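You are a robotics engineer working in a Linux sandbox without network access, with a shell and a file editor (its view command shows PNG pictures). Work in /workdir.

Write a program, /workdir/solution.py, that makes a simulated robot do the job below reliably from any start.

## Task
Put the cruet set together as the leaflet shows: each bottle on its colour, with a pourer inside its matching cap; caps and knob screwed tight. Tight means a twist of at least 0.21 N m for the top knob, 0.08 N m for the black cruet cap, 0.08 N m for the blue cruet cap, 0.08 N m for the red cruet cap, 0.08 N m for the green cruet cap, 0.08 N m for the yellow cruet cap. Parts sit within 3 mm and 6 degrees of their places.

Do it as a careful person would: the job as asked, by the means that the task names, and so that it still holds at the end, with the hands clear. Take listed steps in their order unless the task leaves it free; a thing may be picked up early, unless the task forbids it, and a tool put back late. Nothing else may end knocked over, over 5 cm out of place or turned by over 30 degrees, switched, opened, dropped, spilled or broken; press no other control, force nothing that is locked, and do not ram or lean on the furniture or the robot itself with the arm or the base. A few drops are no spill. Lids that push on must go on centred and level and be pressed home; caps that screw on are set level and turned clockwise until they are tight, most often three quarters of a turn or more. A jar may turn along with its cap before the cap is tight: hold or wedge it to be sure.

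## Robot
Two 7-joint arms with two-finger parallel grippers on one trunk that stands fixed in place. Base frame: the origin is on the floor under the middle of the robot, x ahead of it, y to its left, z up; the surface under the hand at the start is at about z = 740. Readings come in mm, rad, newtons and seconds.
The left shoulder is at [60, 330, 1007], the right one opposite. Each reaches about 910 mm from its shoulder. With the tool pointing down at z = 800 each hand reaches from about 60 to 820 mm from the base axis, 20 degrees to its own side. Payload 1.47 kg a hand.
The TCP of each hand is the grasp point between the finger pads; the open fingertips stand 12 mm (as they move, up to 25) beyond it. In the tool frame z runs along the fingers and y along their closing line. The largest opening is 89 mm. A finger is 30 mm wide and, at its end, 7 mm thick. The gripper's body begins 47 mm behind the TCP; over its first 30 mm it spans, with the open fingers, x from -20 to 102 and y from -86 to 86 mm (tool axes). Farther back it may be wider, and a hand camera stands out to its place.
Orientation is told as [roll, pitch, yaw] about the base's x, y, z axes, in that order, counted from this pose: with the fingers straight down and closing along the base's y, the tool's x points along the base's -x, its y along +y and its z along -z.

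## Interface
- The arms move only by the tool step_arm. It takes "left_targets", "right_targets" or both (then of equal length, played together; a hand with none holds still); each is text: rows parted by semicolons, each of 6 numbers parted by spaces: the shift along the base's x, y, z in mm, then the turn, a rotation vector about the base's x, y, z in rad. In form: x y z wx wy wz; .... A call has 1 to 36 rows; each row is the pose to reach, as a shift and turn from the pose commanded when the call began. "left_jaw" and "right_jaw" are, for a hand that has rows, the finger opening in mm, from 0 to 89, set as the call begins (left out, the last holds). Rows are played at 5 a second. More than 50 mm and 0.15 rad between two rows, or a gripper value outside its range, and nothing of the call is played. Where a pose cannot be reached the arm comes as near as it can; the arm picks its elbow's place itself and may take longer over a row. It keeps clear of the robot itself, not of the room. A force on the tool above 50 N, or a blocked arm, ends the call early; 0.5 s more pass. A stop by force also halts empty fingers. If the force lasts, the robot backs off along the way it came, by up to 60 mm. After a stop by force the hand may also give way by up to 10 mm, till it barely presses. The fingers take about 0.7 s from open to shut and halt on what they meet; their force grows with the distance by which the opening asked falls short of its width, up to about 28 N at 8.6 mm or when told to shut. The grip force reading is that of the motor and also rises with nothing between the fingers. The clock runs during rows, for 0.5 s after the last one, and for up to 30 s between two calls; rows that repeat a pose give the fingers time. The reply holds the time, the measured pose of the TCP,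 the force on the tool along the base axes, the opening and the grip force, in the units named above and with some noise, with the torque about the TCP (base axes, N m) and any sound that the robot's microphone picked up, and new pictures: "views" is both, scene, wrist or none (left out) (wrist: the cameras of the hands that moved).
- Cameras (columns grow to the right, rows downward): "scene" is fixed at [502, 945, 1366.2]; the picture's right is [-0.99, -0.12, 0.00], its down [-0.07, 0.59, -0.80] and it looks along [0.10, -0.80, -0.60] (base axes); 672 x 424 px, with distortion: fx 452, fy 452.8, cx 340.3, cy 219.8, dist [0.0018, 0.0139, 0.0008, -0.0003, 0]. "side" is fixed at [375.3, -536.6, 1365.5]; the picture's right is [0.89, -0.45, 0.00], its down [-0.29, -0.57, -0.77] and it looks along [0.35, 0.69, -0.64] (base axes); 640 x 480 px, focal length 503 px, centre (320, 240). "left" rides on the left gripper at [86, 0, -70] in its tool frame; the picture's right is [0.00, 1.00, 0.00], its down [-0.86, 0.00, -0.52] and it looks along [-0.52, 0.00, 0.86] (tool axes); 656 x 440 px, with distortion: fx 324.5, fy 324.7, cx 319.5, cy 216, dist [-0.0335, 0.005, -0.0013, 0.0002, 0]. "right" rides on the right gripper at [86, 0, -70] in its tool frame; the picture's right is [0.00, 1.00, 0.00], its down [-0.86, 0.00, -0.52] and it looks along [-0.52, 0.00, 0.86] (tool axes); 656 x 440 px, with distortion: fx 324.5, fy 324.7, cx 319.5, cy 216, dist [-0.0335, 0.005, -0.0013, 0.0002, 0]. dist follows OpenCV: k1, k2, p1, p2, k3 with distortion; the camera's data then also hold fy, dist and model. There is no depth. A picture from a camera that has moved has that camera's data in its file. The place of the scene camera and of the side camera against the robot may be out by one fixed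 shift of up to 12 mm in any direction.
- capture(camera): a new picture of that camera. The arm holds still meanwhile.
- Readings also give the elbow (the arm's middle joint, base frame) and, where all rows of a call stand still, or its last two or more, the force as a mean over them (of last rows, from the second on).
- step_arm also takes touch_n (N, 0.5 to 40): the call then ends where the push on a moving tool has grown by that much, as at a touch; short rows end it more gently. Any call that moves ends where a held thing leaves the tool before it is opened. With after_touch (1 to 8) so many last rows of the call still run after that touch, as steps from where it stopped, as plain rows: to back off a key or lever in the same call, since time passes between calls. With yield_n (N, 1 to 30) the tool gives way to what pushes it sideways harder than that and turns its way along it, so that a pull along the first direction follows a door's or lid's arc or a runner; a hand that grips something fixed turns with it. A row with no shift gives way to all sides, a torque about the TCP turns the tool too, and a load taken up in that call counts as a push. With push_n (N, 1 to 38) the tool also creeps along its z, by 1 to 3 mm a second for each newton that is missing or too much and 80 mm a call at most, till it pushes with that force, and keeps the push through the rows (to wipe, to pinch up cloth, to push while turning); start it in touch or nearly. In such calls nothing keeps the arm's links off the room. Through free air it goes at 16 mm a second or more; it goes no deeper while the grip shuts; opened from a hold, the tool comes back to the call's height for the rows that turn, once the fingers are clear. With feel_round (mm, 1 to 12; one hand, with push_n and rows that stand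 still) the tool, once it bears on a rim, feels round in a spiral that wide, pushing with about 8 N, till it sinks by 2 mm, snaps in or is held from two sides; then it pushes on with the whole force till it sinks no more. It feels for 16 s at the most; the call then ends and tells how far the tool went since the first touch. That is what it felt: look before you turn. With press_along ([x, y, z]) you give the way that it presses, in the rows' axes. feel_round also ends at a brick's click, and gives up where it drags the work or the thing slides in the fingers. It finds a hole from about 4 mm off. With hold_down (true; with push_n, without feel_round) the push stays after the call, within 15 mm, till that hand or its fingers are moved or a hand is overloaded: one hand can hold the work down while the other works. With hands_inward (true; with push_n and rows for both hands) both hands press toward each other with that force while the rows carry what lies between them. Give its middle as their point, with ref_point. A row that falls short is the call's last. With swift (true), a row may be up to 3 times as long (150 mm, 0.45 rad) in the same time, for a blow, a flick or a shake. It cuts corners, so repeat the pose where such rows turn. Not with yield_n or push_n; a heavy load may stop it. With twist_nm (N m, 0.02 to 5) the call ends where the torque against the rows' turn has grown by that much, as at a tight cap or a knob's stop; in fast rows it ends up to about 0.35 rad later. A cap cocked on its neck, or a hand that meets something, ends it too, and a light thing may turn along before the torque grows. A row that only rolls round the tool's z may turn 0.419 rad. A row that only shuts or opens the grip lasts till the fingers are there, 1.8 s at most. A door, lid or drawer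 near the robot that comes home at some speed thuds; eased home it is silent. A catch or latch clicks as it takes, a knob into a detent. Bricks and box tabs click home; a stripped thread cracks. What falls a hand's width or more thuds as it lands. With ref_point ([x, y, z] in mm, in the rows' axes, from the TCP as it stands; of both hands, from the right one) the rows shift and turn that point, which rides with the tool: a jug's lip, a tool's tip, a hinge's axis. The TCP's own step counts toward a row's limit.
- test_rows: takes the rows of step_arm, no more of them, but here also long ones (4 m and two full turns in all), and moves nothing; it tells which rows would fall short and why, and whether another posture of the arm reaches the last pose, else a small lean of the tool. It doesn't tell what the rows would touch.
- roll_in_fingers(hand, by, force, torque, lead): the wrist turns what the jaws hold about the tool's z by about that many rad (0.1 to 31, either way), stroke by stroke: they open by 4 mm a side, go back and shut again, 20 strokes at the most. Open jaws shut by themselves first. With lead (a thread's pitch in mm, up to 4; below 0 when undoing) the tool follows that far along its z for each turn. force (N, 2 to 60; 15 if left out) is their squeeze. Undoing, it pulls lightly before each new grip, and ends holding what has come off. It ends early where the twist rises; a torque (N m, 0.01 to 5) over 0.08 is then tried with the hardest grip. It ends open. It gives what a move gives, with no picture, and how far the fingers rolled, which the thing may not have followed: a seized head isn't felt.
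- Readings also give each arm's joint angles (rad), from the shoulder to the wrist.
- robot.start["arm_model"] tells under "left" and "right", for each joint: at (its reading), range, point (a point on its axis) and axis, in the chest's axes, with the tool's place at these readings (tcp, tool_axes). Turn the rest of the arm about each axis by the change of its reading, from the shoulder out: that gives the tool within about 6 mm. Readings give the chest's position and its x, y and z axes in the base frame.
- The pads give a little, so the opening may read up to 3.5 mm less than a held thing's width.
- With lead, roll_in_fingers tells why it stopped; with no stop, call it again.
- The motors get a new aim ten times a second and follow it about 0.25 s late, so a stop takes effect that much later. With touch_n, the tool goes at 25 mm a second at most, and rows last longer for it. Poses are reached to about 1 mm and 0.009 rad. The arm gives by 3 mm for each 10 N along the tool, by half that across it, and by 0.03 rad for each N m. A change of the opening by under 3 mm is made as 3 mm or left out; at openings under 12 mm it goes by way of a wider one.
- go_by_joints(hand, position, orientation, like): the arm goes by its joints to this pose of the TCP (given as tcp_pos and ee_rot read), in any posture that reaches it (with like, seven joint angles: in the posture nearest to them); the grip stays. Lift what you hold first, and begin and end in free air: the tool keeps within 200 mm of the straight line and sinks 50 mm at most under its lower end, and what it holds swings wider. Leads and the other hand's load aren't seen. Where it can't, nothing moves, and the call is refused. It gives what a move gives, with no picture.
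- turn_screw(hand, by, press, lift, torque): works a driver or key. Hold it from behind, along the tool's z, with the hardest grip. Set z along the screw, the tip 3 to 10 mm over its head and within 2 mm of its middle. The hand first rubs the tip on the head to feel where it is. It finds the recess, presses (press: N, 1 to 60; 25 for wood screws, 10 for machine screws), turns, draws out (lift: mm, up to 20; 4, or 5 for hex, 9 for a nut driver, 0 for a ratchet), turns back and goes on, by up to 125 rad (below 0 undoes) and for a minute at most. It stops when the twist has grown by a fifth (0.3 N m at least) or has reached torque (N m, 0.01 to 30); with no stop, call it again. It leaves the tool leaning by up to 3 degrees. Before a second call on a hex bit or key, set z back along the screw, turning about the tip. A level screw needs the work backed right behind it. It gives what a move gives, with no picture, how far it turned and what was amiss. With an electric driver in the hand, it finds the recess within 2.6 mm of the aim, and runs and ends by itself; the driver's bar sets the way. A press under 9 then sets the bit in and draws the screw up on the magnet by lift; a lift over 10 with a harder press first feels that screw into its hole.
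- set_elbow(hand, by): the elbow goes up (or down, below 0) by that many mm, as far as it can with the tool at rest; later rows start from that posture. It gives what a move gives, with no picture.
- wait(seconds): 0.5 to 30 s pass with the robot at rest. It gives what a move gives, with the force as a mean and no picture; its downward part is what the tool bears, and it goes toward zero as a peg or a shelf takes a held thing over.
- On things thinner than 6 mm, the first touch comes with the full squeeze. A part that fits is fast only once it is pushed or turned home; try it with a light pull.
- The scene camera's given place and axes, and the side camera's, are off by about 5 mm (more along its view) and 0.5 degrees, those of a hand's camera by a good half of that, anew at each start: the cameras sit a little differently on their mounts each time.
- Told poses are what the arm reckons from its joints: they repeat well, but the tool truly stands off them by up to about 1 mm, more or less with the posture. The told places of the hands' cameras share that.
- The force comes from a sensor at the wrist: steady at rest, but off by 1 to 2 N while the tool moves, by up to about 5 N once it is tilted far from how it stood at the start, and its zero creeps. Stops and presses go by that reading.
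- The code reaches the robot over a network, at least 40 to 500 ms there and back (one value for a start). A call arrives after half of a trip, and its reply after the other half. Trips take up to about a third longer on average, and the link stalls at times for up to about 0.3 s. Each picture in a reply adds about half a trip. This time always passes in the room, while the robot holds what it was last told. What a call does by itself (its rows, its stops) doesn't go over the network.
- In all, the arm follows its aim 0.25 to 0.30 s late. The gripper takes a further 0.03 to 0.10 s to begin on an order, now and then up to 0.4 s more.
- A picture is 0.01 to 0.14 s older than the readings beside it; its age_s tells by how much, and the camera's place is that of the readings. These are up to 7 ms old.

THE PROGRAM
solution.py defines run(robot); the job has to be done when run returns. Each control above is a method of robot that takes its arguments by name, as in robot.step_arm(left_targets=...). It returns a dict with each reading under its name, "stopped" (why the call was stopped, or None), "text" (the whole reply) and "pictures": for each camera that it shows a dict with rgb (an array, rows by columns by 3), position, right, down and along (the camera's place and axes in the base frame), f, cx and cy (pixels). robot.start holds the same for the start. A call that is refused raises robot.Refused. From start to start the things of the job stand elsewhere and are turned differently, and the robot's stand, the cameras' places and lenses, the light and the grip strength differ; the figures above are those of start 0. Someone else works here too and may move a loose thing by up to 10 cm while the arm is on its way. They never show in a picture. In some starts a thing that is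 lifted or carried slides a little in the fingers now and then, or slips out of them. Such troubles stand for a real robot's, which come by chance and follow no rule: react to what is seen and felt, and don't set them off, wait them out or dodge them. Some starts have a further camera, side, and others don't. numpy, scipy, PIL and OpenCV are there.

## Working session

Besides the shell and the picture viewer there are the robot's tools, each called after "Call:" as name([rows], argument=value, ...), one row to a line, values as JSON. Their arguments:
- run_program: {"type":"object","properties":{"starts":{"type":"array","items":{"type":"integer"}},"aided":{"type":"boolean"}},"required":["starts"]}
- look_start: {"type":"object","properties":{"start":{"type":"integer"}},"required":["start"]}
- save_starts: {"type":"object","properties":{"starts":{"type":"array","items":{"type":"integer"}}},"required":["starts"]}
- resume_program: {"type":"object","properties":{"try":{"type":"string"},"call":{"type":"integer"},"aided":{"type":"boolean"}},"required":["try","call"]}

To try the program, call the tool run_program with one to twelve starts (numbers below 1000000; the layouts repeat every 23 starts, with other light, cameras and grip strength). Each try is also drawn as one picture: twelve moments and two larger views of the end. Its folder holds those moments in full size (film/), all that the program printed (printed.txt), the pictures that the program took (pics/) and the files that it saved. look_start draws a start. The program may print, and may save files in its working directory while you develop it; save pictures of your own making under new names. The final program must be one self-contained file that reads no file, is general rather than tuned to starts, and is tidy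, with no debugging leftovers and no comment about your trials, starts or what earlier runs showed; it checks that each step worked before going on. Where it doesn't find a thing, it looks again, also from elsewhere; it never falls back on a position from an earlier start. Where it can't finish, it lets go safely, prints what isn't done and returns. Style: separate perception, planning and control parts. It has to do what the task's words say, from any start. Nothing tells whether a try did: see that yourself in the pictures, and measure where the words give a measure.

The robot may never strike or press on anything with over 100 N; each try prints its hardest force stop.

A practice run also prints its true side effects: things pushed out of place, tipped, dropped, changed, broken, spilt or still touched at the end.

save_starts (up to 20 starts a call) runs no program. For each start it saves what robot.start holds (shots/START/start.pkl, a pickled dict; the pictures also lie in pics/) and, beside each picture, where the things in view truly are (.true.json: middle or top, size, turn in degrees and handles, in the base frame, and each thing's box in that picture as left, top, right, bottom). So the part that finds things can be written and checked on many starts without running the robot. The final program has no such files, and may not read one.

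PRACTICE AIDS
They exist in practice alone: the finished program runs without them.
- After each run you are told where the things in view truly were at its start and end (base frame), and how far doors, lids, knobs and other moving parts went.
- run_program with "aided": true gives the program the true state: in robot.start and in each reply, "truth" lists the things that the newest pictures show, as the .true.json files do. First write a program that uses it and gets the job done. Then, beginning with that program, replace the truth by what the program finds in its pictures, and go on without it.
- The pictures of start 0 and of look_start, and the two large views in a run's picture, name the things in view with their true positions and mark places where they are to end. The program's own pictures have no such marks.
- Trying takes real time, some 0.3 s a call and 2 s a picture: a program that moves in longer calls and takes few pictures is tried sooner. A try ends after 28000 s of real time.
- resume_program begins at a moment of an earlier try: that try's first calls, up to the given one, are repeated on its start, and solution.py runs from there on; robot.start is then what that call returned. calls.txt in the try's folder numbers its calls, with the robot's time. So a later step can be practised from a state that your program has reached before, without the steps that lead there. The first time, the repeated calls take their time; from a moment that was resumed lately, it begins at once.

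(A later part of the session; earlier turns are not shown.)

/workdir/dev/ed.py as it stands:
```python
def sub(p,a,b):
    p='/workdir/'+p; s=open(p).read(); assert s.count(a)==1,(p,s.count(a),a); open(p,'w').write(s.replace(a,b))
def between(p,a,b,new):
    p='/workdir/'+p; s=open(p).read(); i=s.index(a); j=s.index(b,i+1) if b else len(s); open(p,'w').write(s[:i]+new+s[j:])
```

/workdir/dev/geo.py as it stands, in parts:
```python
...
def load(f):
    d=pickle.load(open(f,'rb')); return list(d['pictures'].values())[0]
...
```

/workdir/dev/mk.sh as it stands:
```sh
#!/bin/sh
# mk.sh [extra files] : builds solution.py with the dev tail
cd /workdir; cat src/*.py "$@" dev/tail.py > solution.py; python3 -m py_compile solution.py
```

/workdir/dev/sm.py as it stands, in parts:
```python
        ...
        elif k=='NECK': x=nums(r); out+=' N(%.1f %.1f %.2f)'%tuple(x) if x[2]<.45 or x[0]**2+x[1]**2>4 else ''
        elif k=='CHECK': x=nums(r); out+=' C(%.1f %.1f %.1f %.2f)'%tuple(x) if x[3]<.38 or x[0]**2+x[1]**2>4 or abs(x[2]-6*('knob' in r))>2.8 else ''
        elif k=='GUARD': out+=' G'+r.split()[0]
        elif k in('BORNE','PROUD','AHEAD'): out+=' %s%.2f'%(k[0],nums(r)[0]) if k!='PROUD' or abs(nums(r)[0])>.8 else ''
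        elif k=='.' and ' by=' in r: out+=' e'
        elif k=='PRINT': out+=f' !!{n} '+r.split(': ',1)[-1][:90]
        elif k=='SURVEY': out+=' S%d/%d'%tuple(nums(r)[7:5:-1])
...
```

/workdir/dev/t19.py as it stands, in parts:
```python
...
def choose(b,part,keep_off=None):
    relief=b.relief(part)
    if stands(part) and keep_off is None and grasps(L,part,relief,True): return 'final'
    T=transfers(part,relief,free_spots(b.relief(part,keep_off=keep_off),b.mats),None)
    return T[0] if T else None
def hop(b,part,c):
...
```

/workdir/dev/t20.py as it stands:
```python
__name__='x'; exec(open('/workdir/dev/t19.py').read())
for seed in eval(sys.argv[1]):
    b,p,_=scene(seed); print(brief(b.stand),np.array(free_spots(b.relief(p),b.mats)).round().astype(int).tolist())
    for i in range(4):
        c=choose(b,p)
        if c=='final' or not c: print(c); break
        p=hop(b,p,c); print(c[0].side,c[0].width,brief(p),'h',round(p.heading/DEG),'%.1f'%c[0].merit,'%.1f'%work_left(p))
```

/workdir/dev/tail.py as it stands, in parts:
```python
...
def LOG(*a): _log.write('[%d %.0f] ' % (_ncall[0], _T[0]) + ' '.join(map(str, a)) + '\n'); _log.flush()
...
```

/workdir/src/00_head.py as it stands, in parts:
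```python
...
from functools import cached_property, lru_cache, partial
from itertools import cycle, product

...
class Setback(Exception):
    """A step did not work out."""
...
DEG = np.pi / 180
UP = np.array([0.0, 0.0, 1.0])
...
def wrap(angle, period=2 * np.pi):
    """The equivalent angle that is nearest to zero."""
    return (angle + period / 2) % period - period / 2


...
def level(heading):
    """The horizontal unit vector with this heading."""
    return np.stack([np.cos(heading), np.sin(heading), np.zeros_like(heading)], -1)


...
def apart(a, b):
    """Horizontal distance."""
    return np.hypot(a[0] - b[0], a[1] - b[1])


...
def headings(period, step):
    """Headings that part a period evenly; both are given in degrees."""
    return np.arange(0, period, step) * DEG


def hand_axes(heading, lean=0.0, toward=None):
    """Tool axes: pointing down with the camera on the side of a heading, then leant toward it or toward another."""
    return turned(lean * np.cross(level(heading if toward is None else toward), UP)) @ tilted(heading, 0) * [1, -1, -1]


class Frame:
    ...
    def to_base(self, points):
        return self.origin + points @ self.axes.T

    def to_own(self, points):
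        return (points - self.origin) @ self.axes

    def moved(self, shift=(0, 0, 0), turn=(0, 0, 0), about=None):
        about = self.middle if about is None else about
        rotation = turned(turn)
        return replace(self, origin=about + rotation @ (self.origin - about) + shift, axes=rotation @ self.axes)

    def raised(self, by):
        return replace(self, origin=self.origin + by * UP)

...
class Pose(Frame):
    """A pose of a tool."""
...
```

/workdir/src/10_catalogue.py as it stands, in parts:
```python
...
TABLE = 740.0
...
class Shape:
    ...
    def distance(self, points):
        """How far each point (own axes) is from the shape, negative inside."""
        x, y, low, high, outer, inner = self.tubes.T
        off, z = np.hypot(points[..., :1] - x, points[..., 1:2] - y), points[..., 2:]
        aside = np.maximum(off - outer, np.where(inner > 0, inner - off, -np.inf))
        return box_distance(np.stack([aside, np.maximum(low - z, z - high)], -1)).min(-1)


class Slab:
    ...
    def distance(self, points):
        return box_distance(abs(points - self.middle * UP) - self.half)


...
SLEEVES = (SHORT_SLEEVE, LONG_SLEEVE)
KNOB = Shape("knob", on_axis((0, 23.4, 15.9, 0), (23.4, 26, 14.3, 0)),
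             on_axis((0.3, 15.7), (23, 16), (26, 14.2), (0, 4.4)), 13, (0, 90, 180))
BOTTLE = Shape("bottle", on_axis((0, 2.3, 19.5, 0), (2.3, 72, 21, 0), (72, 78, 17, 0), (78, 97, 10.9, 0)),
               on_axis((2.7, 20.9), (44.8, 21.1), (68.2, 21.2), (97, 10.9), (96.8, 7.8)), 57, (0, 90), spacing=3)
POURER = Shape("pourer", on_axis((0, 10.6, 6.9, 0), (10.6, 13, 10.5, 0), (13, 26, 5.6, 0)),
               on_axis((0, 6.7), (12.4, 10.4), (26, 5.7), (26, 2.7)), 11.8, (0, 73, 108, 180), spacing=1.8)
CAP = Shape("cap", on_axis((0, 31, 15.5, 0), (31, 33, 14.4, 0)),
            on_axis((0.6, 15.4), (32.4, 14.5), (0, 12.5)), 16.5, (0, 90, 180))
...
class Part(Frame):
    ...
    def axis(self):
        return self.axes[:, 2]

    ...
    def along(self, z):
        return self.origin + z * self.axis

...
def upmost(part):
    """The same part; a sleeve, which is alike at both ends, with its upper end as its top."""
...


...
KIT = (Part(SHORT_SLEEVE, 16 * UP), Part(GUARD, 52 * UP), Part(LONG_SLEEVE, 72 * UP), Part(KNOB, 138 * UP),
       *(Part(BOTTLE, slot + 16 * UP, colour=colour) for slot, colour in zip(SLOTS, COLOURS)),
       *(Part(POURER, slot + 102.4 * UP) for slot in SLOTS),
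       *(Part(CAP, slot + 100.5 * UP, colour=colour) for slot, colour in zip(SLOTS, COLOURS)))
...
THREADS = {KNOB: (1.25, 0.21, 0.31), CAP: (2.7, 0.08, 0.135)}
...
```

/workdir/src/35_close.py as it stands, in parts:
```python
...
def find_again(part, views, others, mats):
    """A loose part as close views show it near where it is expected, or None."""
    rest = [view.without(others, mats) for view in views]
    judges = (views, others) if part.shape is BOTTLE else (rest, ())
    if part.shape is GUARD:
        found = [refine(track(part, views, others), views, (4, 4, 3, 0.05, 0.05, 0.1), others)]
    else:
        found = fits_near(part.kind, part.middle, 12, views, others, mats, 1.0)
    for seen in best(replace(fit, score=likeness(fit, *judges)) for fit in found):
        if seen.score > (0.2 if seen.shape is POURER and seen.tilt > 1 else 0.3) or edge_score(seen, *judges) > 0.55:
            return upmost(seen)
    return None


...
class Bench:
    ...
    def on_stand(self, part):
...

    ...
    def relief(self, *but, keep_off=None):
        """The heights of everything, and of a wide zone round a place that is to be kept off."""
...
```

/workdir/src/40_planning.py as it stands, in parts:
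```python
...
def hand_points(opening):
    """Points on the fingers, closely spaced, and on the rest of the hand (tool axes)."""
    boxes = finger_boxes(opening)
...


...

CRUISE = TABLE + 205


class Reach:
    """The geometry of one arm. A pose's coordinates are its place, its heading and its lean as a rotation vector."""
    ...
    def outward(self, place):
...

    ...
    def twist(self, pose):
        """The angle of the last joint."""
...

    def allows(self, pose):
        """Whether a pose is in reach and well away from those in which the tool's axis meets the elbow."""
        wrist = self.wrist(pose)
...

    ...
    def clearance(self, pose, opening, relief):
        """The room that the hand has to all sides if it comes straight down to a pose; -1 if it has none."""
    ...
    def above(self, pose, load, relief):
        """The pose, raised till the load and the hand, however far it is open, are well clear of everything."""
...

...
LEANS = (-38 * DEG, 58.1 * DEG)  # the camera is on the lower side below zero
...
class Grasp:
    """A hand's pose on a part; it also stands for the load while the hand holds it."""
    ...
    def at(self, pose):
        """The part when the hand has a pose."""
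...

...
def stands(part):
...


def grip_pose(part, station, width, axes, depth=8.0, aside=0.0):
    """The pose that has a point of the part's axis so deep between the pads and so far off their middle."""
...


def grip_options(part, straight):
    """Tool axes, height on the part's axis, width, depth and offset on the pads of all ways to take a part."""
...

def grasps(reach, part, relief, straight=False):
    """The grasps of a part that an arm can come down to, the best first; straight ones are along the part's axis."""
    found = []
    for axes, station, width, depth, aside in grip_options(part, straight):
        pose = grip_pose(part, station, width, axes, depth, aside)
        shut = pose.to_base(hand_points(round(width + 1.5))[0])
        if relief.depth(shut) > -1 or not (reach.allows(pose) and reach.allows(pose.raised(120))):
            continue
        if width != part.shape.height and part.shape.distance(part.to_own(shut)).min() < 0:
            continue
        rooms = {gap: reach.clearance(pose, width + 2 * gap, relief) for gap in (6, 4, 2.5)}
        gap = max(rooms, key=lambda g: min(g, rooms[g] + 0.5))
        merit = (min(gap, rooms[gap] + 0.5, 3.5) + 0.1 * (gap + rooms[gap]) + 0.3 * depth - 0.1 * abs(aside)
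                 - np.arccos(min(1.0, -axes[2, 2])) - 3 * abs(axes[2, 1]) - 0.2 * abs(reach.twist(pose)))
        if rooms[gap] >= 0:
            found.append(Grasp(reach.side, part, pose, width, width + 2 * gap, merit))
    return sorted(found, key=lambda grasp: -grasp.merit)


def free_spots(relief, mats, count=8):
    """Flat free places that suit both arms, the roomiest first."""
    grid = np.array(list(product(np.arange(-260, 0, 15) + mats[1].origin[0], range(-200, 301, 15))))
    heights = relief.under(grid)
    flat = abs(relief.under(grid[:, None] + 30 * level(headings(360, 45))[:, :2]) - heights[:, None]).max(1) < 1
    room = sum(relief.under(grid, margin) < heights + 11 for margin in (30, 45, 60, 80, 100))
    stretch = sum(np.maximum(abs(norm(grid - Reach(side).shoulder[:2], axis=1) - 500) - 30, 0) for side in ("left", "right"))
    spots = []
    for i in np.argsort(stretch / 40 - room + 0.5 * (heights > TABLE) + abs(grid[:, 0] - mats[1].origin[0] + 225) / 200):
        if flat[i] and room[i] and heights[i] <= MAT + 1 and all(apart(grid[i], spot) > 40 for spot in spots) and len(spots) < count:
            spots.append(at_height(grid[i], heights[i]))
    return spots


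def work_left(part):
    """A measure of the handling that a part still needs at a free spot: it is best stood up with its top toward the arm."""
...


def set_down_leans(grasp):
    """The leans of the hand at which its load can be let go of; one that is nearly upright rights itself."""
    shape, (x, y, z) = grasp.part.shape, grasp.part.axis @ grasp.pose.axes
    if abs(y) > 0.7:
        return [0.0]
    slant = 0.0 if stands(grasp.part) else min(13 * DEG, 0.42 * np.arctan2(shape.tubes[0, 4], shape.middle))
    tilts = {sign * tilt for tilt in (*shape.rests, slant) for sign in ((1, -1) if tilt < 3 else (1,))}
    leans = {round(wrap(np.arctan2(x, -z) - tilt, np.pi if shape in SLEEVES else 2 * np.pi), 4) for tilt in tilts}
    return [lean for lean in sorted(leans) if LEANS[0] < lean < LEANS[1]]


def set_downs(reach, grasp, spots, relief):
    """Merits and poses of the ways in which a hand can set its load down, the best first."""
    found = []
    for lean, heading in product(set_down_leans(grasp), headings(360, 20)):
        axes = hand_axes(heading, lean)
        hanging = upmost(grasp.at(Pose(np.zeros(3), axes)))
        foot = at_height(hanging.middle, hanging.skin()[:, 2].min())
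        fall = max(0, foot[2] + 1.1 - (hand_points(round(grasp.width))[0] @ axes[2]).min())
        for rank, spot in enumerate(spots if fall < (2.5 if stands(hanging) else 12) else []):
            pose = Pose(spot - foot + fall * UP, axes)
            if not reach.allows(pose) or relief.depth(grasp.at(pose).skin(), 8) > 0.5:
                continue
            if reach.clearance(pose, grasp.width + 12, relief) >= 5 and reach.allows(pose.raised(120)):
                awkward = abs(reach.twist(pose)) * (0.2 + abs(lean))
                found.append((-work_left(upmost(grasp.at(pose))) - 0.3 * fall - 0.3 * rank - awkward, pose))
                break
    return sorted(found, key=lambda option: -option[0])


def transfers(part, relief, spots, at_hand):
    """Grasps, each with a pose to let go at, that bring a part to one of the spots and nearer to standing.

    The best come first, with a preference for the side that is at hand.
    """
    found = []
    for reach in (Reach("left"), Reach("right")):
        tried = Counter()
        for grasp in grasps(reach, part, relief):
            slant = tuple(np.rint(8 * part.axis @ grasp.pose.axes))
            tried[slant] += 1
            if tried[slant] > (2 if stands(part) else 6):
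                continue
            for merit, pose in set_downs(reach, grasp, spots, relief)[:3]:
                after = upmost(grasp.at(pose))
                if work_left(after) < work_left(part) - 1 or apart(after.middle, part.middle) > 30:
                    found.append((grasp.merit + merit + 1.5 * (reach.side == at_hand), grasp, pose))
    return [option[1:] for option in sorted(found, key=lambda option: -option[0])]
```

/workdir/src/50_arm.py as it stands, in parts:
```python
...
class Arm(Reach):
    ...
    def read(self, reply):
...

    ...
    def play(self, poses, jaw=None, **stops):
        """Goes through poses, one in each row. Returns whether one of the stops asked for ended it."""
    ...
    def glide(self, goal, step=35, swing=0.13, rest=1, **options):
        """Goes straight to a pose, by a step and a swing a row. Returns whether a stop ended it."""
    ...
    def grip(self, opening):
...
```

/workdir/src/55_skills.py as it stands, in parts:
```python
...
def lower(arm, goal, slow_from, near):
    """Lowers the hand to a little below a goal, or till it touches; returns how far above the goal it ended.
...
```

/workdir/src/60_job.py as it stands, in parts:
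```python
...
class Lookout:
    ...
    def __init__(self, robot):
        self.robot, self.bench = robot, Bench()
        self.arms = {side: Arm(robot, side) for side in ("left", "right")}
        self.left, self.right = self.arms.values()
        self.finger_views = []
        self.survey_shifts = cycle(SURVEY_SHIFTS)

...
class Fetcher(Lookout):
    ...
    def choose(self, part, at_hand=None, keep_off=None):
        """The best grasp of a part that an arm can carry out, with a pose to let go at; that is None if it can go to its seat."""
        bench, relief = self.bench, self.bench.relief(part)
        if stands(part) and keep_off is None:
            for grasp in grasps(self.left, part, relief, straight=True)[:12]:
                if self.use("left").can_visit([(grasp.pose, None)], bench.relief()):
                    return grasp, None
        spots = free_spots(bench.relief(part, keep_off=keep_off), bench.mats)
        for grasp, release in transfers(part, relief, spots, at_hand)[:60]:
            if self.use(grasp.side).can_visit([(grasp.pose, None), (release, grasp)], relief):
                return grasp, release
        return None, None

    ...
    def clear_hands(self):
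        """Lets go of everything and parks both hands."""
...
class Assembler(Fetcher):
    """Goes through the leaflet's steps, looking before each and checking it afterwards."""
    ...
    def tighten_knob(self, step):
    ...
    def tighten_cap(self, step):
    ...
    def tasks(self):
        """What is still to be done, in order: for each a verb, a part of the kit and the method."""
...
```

```bash
cd /workdir && cat > tmp/e.py <<'E'
exec(open('/workdir/dev/ed.py').read())
between('src/40_planning.py','def grasps(','def free_spots','''def possible_grasps(reach, part, relief, options):
    """Those of the ways to take a part that an arm can come down to."""
    for axes, station, width, depth, aside in options:
        pose = grip_pose(part, station, width, axes, depth, aside)
        shut = pose.to_base(hand_points(round(width + 1.5))[0])
        if relief.depth(shut) > -1 or not (reach.allows(pose) and reach.allows(pose.raised(120))):
            continue
        if width != part.shape.height and part.shape.distance(part.to_own(shut)).min() < 0:
            continue
        rooms = {gap: reach.clearance(pose, width + 2 * gap, relief) for gap in (6, 4, 2.5)}
        gap = max(rooms, key=lambda g: min(g, rooms[g] + 0.5))
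        merit = (min(gap, rooms[gap] + 0.5, 3.5) + 0.1 * (gap + rooms[gap]) + 0.3 * depth - 0.1 * abs(aside)
                 - np.arccos(min(1.0, -axes[2, 2])) - 3 * abs(axes[2, 1]) - 0.2 * abs(reach.twist(pose)))
        if rooms[gap] >= 0:
            yield Grasp(reach.side, part, pose, width, width + 2 * gap, merit)


def grasps(reach, part, relief, straight=False):
    """The grasps of a part, the best first; straight ones are along the part's axis."""
    return sorted(possible_grasps(reach, part, relief, grip_options(part, straight)), key=lambda grasp: -grasp.merit)


''')
between('src/40_planning.py','def set_down_leans','def set_downs','''def set_down_leans(part, axes, rests):
    """The leans at which a hand that took a part with these axes can let it go to rest at one of these tilts.

    A part that is nearly upright rights itself.
    """
    shape, (x, y, z) = part.shape, part.axis @ axes
    slant = 0.0 if stands(part) else min(13 * DEG, 0.42 * np.arctan2(shape.tubes[0, 4], shape.middle))
    tilts = {sign * tilt for tilt in (*rests, slant) for sign in ((1, -1) if tilt < 3 else (1,))}
    leans = {round(wrap(np.arctan2(x, -z) - tilt, np.pi if shape in SLEEVES else 2 * np.pi), 4) for tilt in tilts}
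    return [lean for lean in sorted(leans) if LEANS[0] < lean < LEANS[1] and abs(y) < 0.7]


def can_be_stood_up(part, relief):
    """Whether one of the hands can take a part so as to stand it up in one go."""
    options = [option for option in grip_options(part, False)
               if abs(part.axis @ option[0][:, 1]) < 0.1 and set_down_leans(part, option[0], [0.0])]
    return any(grasp.merit > 2.5 for side in SIDES for grasp in possible_grasps(Reach(side), part, relief, options))


''')
sub('src/40_planning.py','''    for lean, heading in product(set_down_leans(grasp), headings(360, 20)):''','''    leans = set_down_leans(grasp.part, grasp.pose.axes, grasp.part.shape.rests) or [0.0]
    for lean, heading in product(leans, headings(360, 20)):''')
between('src/40_planning.py','def transfers',None,'''def transfers(part, relief, spots, at_hand):
    """Grasps, each with a pose to let go at, that bring a part to one of the spots and nearer to standing.

    The best come first, with a preference for the side that is at hand. Those after which the part
    still cannot be stood up come last.
    """
    found = []
    for reach in map(Reach, SIDES):
        tried = Counter()
        for grasp in grasps(reach, part, relief):
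            slant = tuple(np.rint(8 * part.axis @ grasp.pose.axes))
            tried[slant] += 1
            if tried[slant] > (2 if stands(part) else 6):
                continue
            for rank, (merit, pose) in enumerate(set_downs(reach, grasp, spots, relief)):
                after = upmost(grasp.at(pose))
                if (rank < 3 or not stands(after)) and (work_left(after) < work_left(part) - 1 or apart(after.middle, part.middle) > 30):
                    found.append((grasp.merit + merit + 1.5 * (reach.side == at_hand), grasp, pose, after))
    promising, others = {}, []
    for _, grasp, pose, after in sorted(found, key=lambda option: -option[0]):
        key = (*np.rint(after.middle / 10), *np.rint(8 * after.axis))
        if key not in promising and len(promising) < 30:
            promising[key] = stands(after) or can_be_stood_up(after, relief)
        if promising.get(key):
            yield grasp, pose
        else:
            others.append((grasp, pose))
    yield from others


''')
sub('src/40_planning.py','CRUISE = TABLE + 205\n','SIDES = ("left", "right")\nCRUISE = TABLE + 205\n')
sub('src/40_planning.py','for side in ("left", "right"))','for side in SIDES)')
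sub('src/60_job.py','for side in ("left", "right")}','for side in SIDES}')
sub('src/60_job.py','in transfers(part, relief, spots, at_hand)[:60]:','in islice(transfers(part, relief, spots, at_hand), 60):')
sub('src/00_head.py','import cycle, product','import cycle, islice, product')
sub('dev/t19.py','return T[0] if T else None','return next(T,None)')
E
python3 tmp/e.py; export OMP_NUM_THREADS=1 OPENBLAS_NUM_THREADS=1; time python3 dev/t20.py 100,220; grep -E "t(73|90|108|180)" tmp/cover.txt | awk '{print $1}' | head -30 | tr '\n' ',' > tmp/lying.txt;  python3 dev/t19.py "[$(cat tmp/lying.txt)]" | sed -E 's/ (drop|move)//; s/\(.* t/ t/; s/ 0.00\) d[0-9]+//' | tr '\n' ';'; echo;  grep -E "t(73|90|108|180)" tmp/cover.txt | head -30 | sed -E 's/ (drop|move).*:/:/' | tr '\n' ';'
```

```text
stand(400,150,756 t0 0.00) [[371, -5, 740], [416, 10, 740], [356, -50, 740], [356, -95, 740], [536, -5, 750], [506, 55, 740], [521, -50, 750], [566, -35, 750]]
left 31 blueC(371,-5,756 t90 0.00) h 160 5.1 26.6
right 31 blueC(371,-5,756 t0 0.00) h 160 4.4 0.0
final
stand(400,150,756 t0 0.00) [[371, -5, 740], [416, -5, 740], [356, -50, 740], [356, -95, 740], [536, -5, 750], [506, 55, 740], [521, -50, 750], [566, -35, 750]]
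left 31 redC(371,-5,756 t90 0.00) h 160 5.0 26.6
right 31 redC(416,-5,756 t0 0.00) h -160 4.4 0.0
final
0 greenC t90: r90 r0 OK 9s;9 blackB t90: r90 r0 OK 10s;10 blueC t180: l90 r0 OK 11s;14 long t90: l0 OK 2s;16 P t73: l0 OK 7s;17 blueC t180: l90 r0 OK 10s;21 redB t90: l90 r0 OK 9s;22 blueC t90: l0 OK 7s;25 P t108: l73 r0 OK 10s;26 greenC t90: r0 OK 4s;27 short t90: l0 OK 2s;31 P t108: l73 l73 r0 OK 15s;39 blackC t90: r0 OK 5s;43 P t180: l108 l73 r0 OK 14s;44 P t180: l108 l73 r0 OK 16s;45 yellowC t90: r0 OK 4s;46 P t180: l108 l73 r0 OK 13s;52 blackC t90: r90 r0 OK 8s;65 knob t90: l0 OK 4s;66 yellowC t90: r0 OK 1s;67 blueC t90: r0 OK 7s;72 blackC t180: l90 r0 OK 9s;73 redC t180: l90 r0 OK 10s;74 knob t180: l90 r0 OK 9s;75 P t73: l0 OK 5s;82 P t73: room room STUCK;86 blackC t90: r0 OK 3s;92 blackB t90: r90 r0 OK 10s;93 blackC t180: l90 r0 OK 10s;97 long t90: l0 OK 2s;
0: r90 r0 OK 8s;9: r90 r0 OK 9s;10: l90 r0 OK 10s;14: l0 OK 2s;16: l0 OK 7s;17: l90 r0 OK 10s;21: l90 r0 OK 8s;22: l0 OK 6s;25: l73 r0 OK 9s;26: r0 OK 4s;27: l0 OK 2s;31: l73 l73 r0 OK 15s;39: r0 OK 5s;43: l108 l73 r0 OK 13s;44: l108 l73 r0 OK 14s;45: r0 OK 4s;46: l108 l73 r0 OK 12s;52: r90 r0 OK 8s;65: l0 OK 4s;66: r0 OK 1s;67: r0 OK 7s;72: l90 r0 OK 9s;73: l90 r0 OK 10s;74: l90 r0 OK 8s;75: l0 OK 4s;82: room room STUCK;86: r0 OK 3s;92: r90 r0 OK 9s;93: l90 r0 OK 9s;97: l0 OK 2s;
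real	0m26.747s
user	0m26.129s
sys	0m0.178s
```

```bash
cd /workdir && cat > dev/faults.py <<'E'

# ---- fault injection ----
_plan = {}
def _draw(job):
    r = np.random.default_rng(int(abs(job.left.pose.origin.sum() * 10 + job.right.pose.origin[0] * 1000)))
    for f, lo, hi, p in (('tilt', 4, 9, .4), ('rim', 9, 14, .4), ('rim', 14, 19, .35), ('cock', 14, 19, .3), ('drop', 0, 19, .7), ('err', 0, 4, .45), ('err', 4, 19, .45)):
        if r.random() < p: _plan[KIT[r.integers(lo, hi)]] = f
    job.strip = r.random() < .35; job.rng = r
    LOG('PLAN', [(KIT.index(s), f) for s, f in _plan.items()], job.strip)
_insert = Assembler.insert
def _insert2(s, step):
    arm, f, d = s.left, _plan.pop(step, None), level(s.rng.random() * 7)
    if f: LOG('FAULT', f, d)
    if f == 'drop':
        arm.glide(Pose(arm.above(Pose(arm.aim.origin, hand_axes(arm.outward(arm.aim.origin), .6)), arm.load, s.bench.relief()).origin, arm.aim.axes))
        arm.glide(Pose(arm.aim.origin, hand_axes(arm.outward(arm.aim.origin), .6)))
        arm.load = None; arm.grip(70); raise Setback('dropped')
    if f == 'err': arm.load = replace(arm.load, part=arm.load.part.moved((3.5 if step.shape in (BOTTLE, CAP) else 2.2) * d))
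    _insert(s, step)
    seat = s.bench.on_stand(step)
    if f == 'tilt':
        arm.glide(arm.aim.raised(9), 3); arm.glide(arm.aim.moved(turn=6.5 * DEG * d, about=seat.along(38)), 2)
    if f == 'rim':
        arm.glide(arm.aim.raised(11.5), 3); arm.glide(arm.aim.moved((2.5 if step.shape is POURER else 3.2) * d), 2)
    if f == 'cock':
        arm.glide(arm.aim.raised(3), 3); foot = arm.load.at(arm.aim).origin
        arm.glide(arm.aim.moved(turn=9 * DEG * d, about=foot), 2); lower(arm, arm.aim.raised(-3), 20, 99); arm.glide(arm.aim.raised(-2.5))
        p = arm.load.at(arm.aim); arm.play([arm.aim.moved(-UP * .4 * a, -p.axis * a, p.origin) for a in np.arange(.1, 2.2, .1)], twist_nm=.08)
Assembler.insert = _insert2
def run(robot):
    job = Assembler(robot); _draw(job); job.run()
    if job.strip and not job.tasks():
        LOG('FAULT strip')
        for t in (.22, .33, .5):
            THREADS[CAP] = (2.7, t * .7, t)
            try: job.tighten_cap(min(KIT[-5:], key=job.turn_needed))
            except Setback as e: LOG('PRINT x:', e); break
        job.clear_hands()
        THREADS[KNOB] = (1.25, .5, .75); job.tighten_knob(KIT[3])
E
python3 - <<'E'
exec(open('/workdir/dev/ed.py').read())
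sub('dev/sm.py',"        elif k=='GUARD'","        elif k=='FAULT': out+=' *%s*'%r.split()[0]\n        elif k=='GUARD'")
sub('dev/sm.py',"x[3]<.38 or x[0]**2+x[1]**2>4 or abs(x[2]-6*('knob' in r))>2.8","x[3]<.33 or x[0]**2+x[1]**2+x[2]**2>7")
sub('dev/sm.py',"r.split(': ',1)[-1][:90]","r.split(': ',1)[-1].replace('the ','')[:70]")
E
dev/mk.sh dev/faults.py; export OMP_NUM_THREADS=1 OPENBLAS_NUM_THREADS=1; cat dev/t9.py
```

```text
exec(open('/workdir/dev/lib.py').read())
cv2.setNumThreads(1)
def one(s):
    S,cams,V=setup(s); T=[time.time()]; CANDS.clear()
    *mats,leaf=cams['fixed']; st=find_stand(V); T.append(time.time())
    F=Finder(V,[st,leaf],mats,work_area(mats)).find(KINDS); T.append(time.time())
    rej=[c for c in best(CANDS,99) if c not in F and c.score>.17 and not any(overlap(c,f) and f.score>c.score+.12 for f in F) and not any(c.shape is f.shape and c.colour==f.colour and norm(c.middle-f.middle)<12 for f in F)]
    pickle.dump([(p.shape.name,p.origin,p.axes,p.colour) for p in mats+[leaf,st]+F],open(f'/workdir/data/found{s}.pkl','wb'))
    bad=[t['name']+str(t['centre'])+str(t['tilt']) for t in truths(S) if shape_of(t) not in (None,STAND,GUARD) and not any(f.shape is shape_of(t) and norm(f.along(f.shape.height/2)-t['centre'])<3.5 and (abs(f.tilt/DEG-t['tilt'])<8) for f in F)]
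    return '%d n=%d t=%s low %s\n   rej %s BAD %s'%(s,len(F),np.diff(T).round(),' '.join(map(brief,best(F,99)[-3:])),' '.join(map(brief,rej[:3])),bad)
from multiprocessing import Pool
with Pool(2) as p:
    for r in p.imap(one,[int(a) for a in sys.argv[1:]] or ALL): print(r)
```

```bash
cd /workdir && export OMP_NUM_THREADS=1 OPENBLAS_NUM_THREADS=1; time python3 dev/t9.py | tr -d '\n' | sed 's/   rej  BAD/ /g; s/\[\]/\n/g'
```

```text
23 n=19 t=[ 3. 18.] low P(762,-102,762 t1 0.34) P(797,-63,750 t73 0.31) P(749,-162,762 t1 0.29)  
24 n=19 t=[ 3. 19.] low P(596,-20,762 t1 0.49) P(683,-117,762 t1 0.39) P(428,24,750 t107 0.24)  ['pourer[429.0, 36.0, 750.0]108']25 n=19 t=[ 3. 17.] low P(710,-66,763 t0 0.48) P(435,-30,750 t73 0.32) P(804,-2,751 t108 0.32)  
26 n=19 t=[ 3. 17.] low P(623,-74,762 t0 0.50) P(674,-121,762 t1 0.49) P(609,-197,762 t0 0.48)  
4 n=19 t=[ 3. 18.] low P(709,-146,761 t0 0.45) P(458,-137,752 t1 0.45) P(743,-209,761 t1 0.41)  
5 n=19 t=[ 3. 18.] low P(573,-75,762 t1 0.55) P(487,32,762 t0 0.47) P(762,37,762 t0 0.42)  
6 n=19 t=[ 3. 17.] low P(769,-141,762 t0 0.44) P(585,-236,762 t0 0.43) P(793,-189,762 t1 0.40)  
7 n=19 t=[ 3. 18.] low P(648,-85,762 t0 0.58) P(747,-81,762 t1 0.55) P(753,-18,762 t1 0.43)  
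8 n=19 t=[ 3. 18.] low blackC(481,-134,766 t1 0.46) P(557,-288,761 t0 0.46) P(634,-297,761 t1 0.45)  
9 n=19 t=[ 3. 19.] low P(553,-74,763 t0 0.52) P(635,-78,762 t1 0.50) P(627,-116,762 t0 0.47)  
10 n=19 t=[ 3. 19.] low P(475,-1,763 t0 0.46) P(468,85,762 t0 0.37) P(778,54,750 t73 0.26)  
11 n=19 t=[ 3. 17.] low P(666,-220,763 t0 0.45) P(705,-237,762 t1 0.42) P(812,-237,762 t1 0.38)  
real	2m50.503s
user	5m15.128s
sys	0m17.597s
```

```bash
cd /workdir && sed -i 's/found = fits_near(part.kind, part.middle, 12, views/found = fits_near(part.kind, part.middle, 16, views/' src/35_close.py && dev/mk.sh dev/faults.py; export OMP_NUM_THREADS=1 OPENBLAS_NUM_THREADS=1
```

```text
(no output)
```

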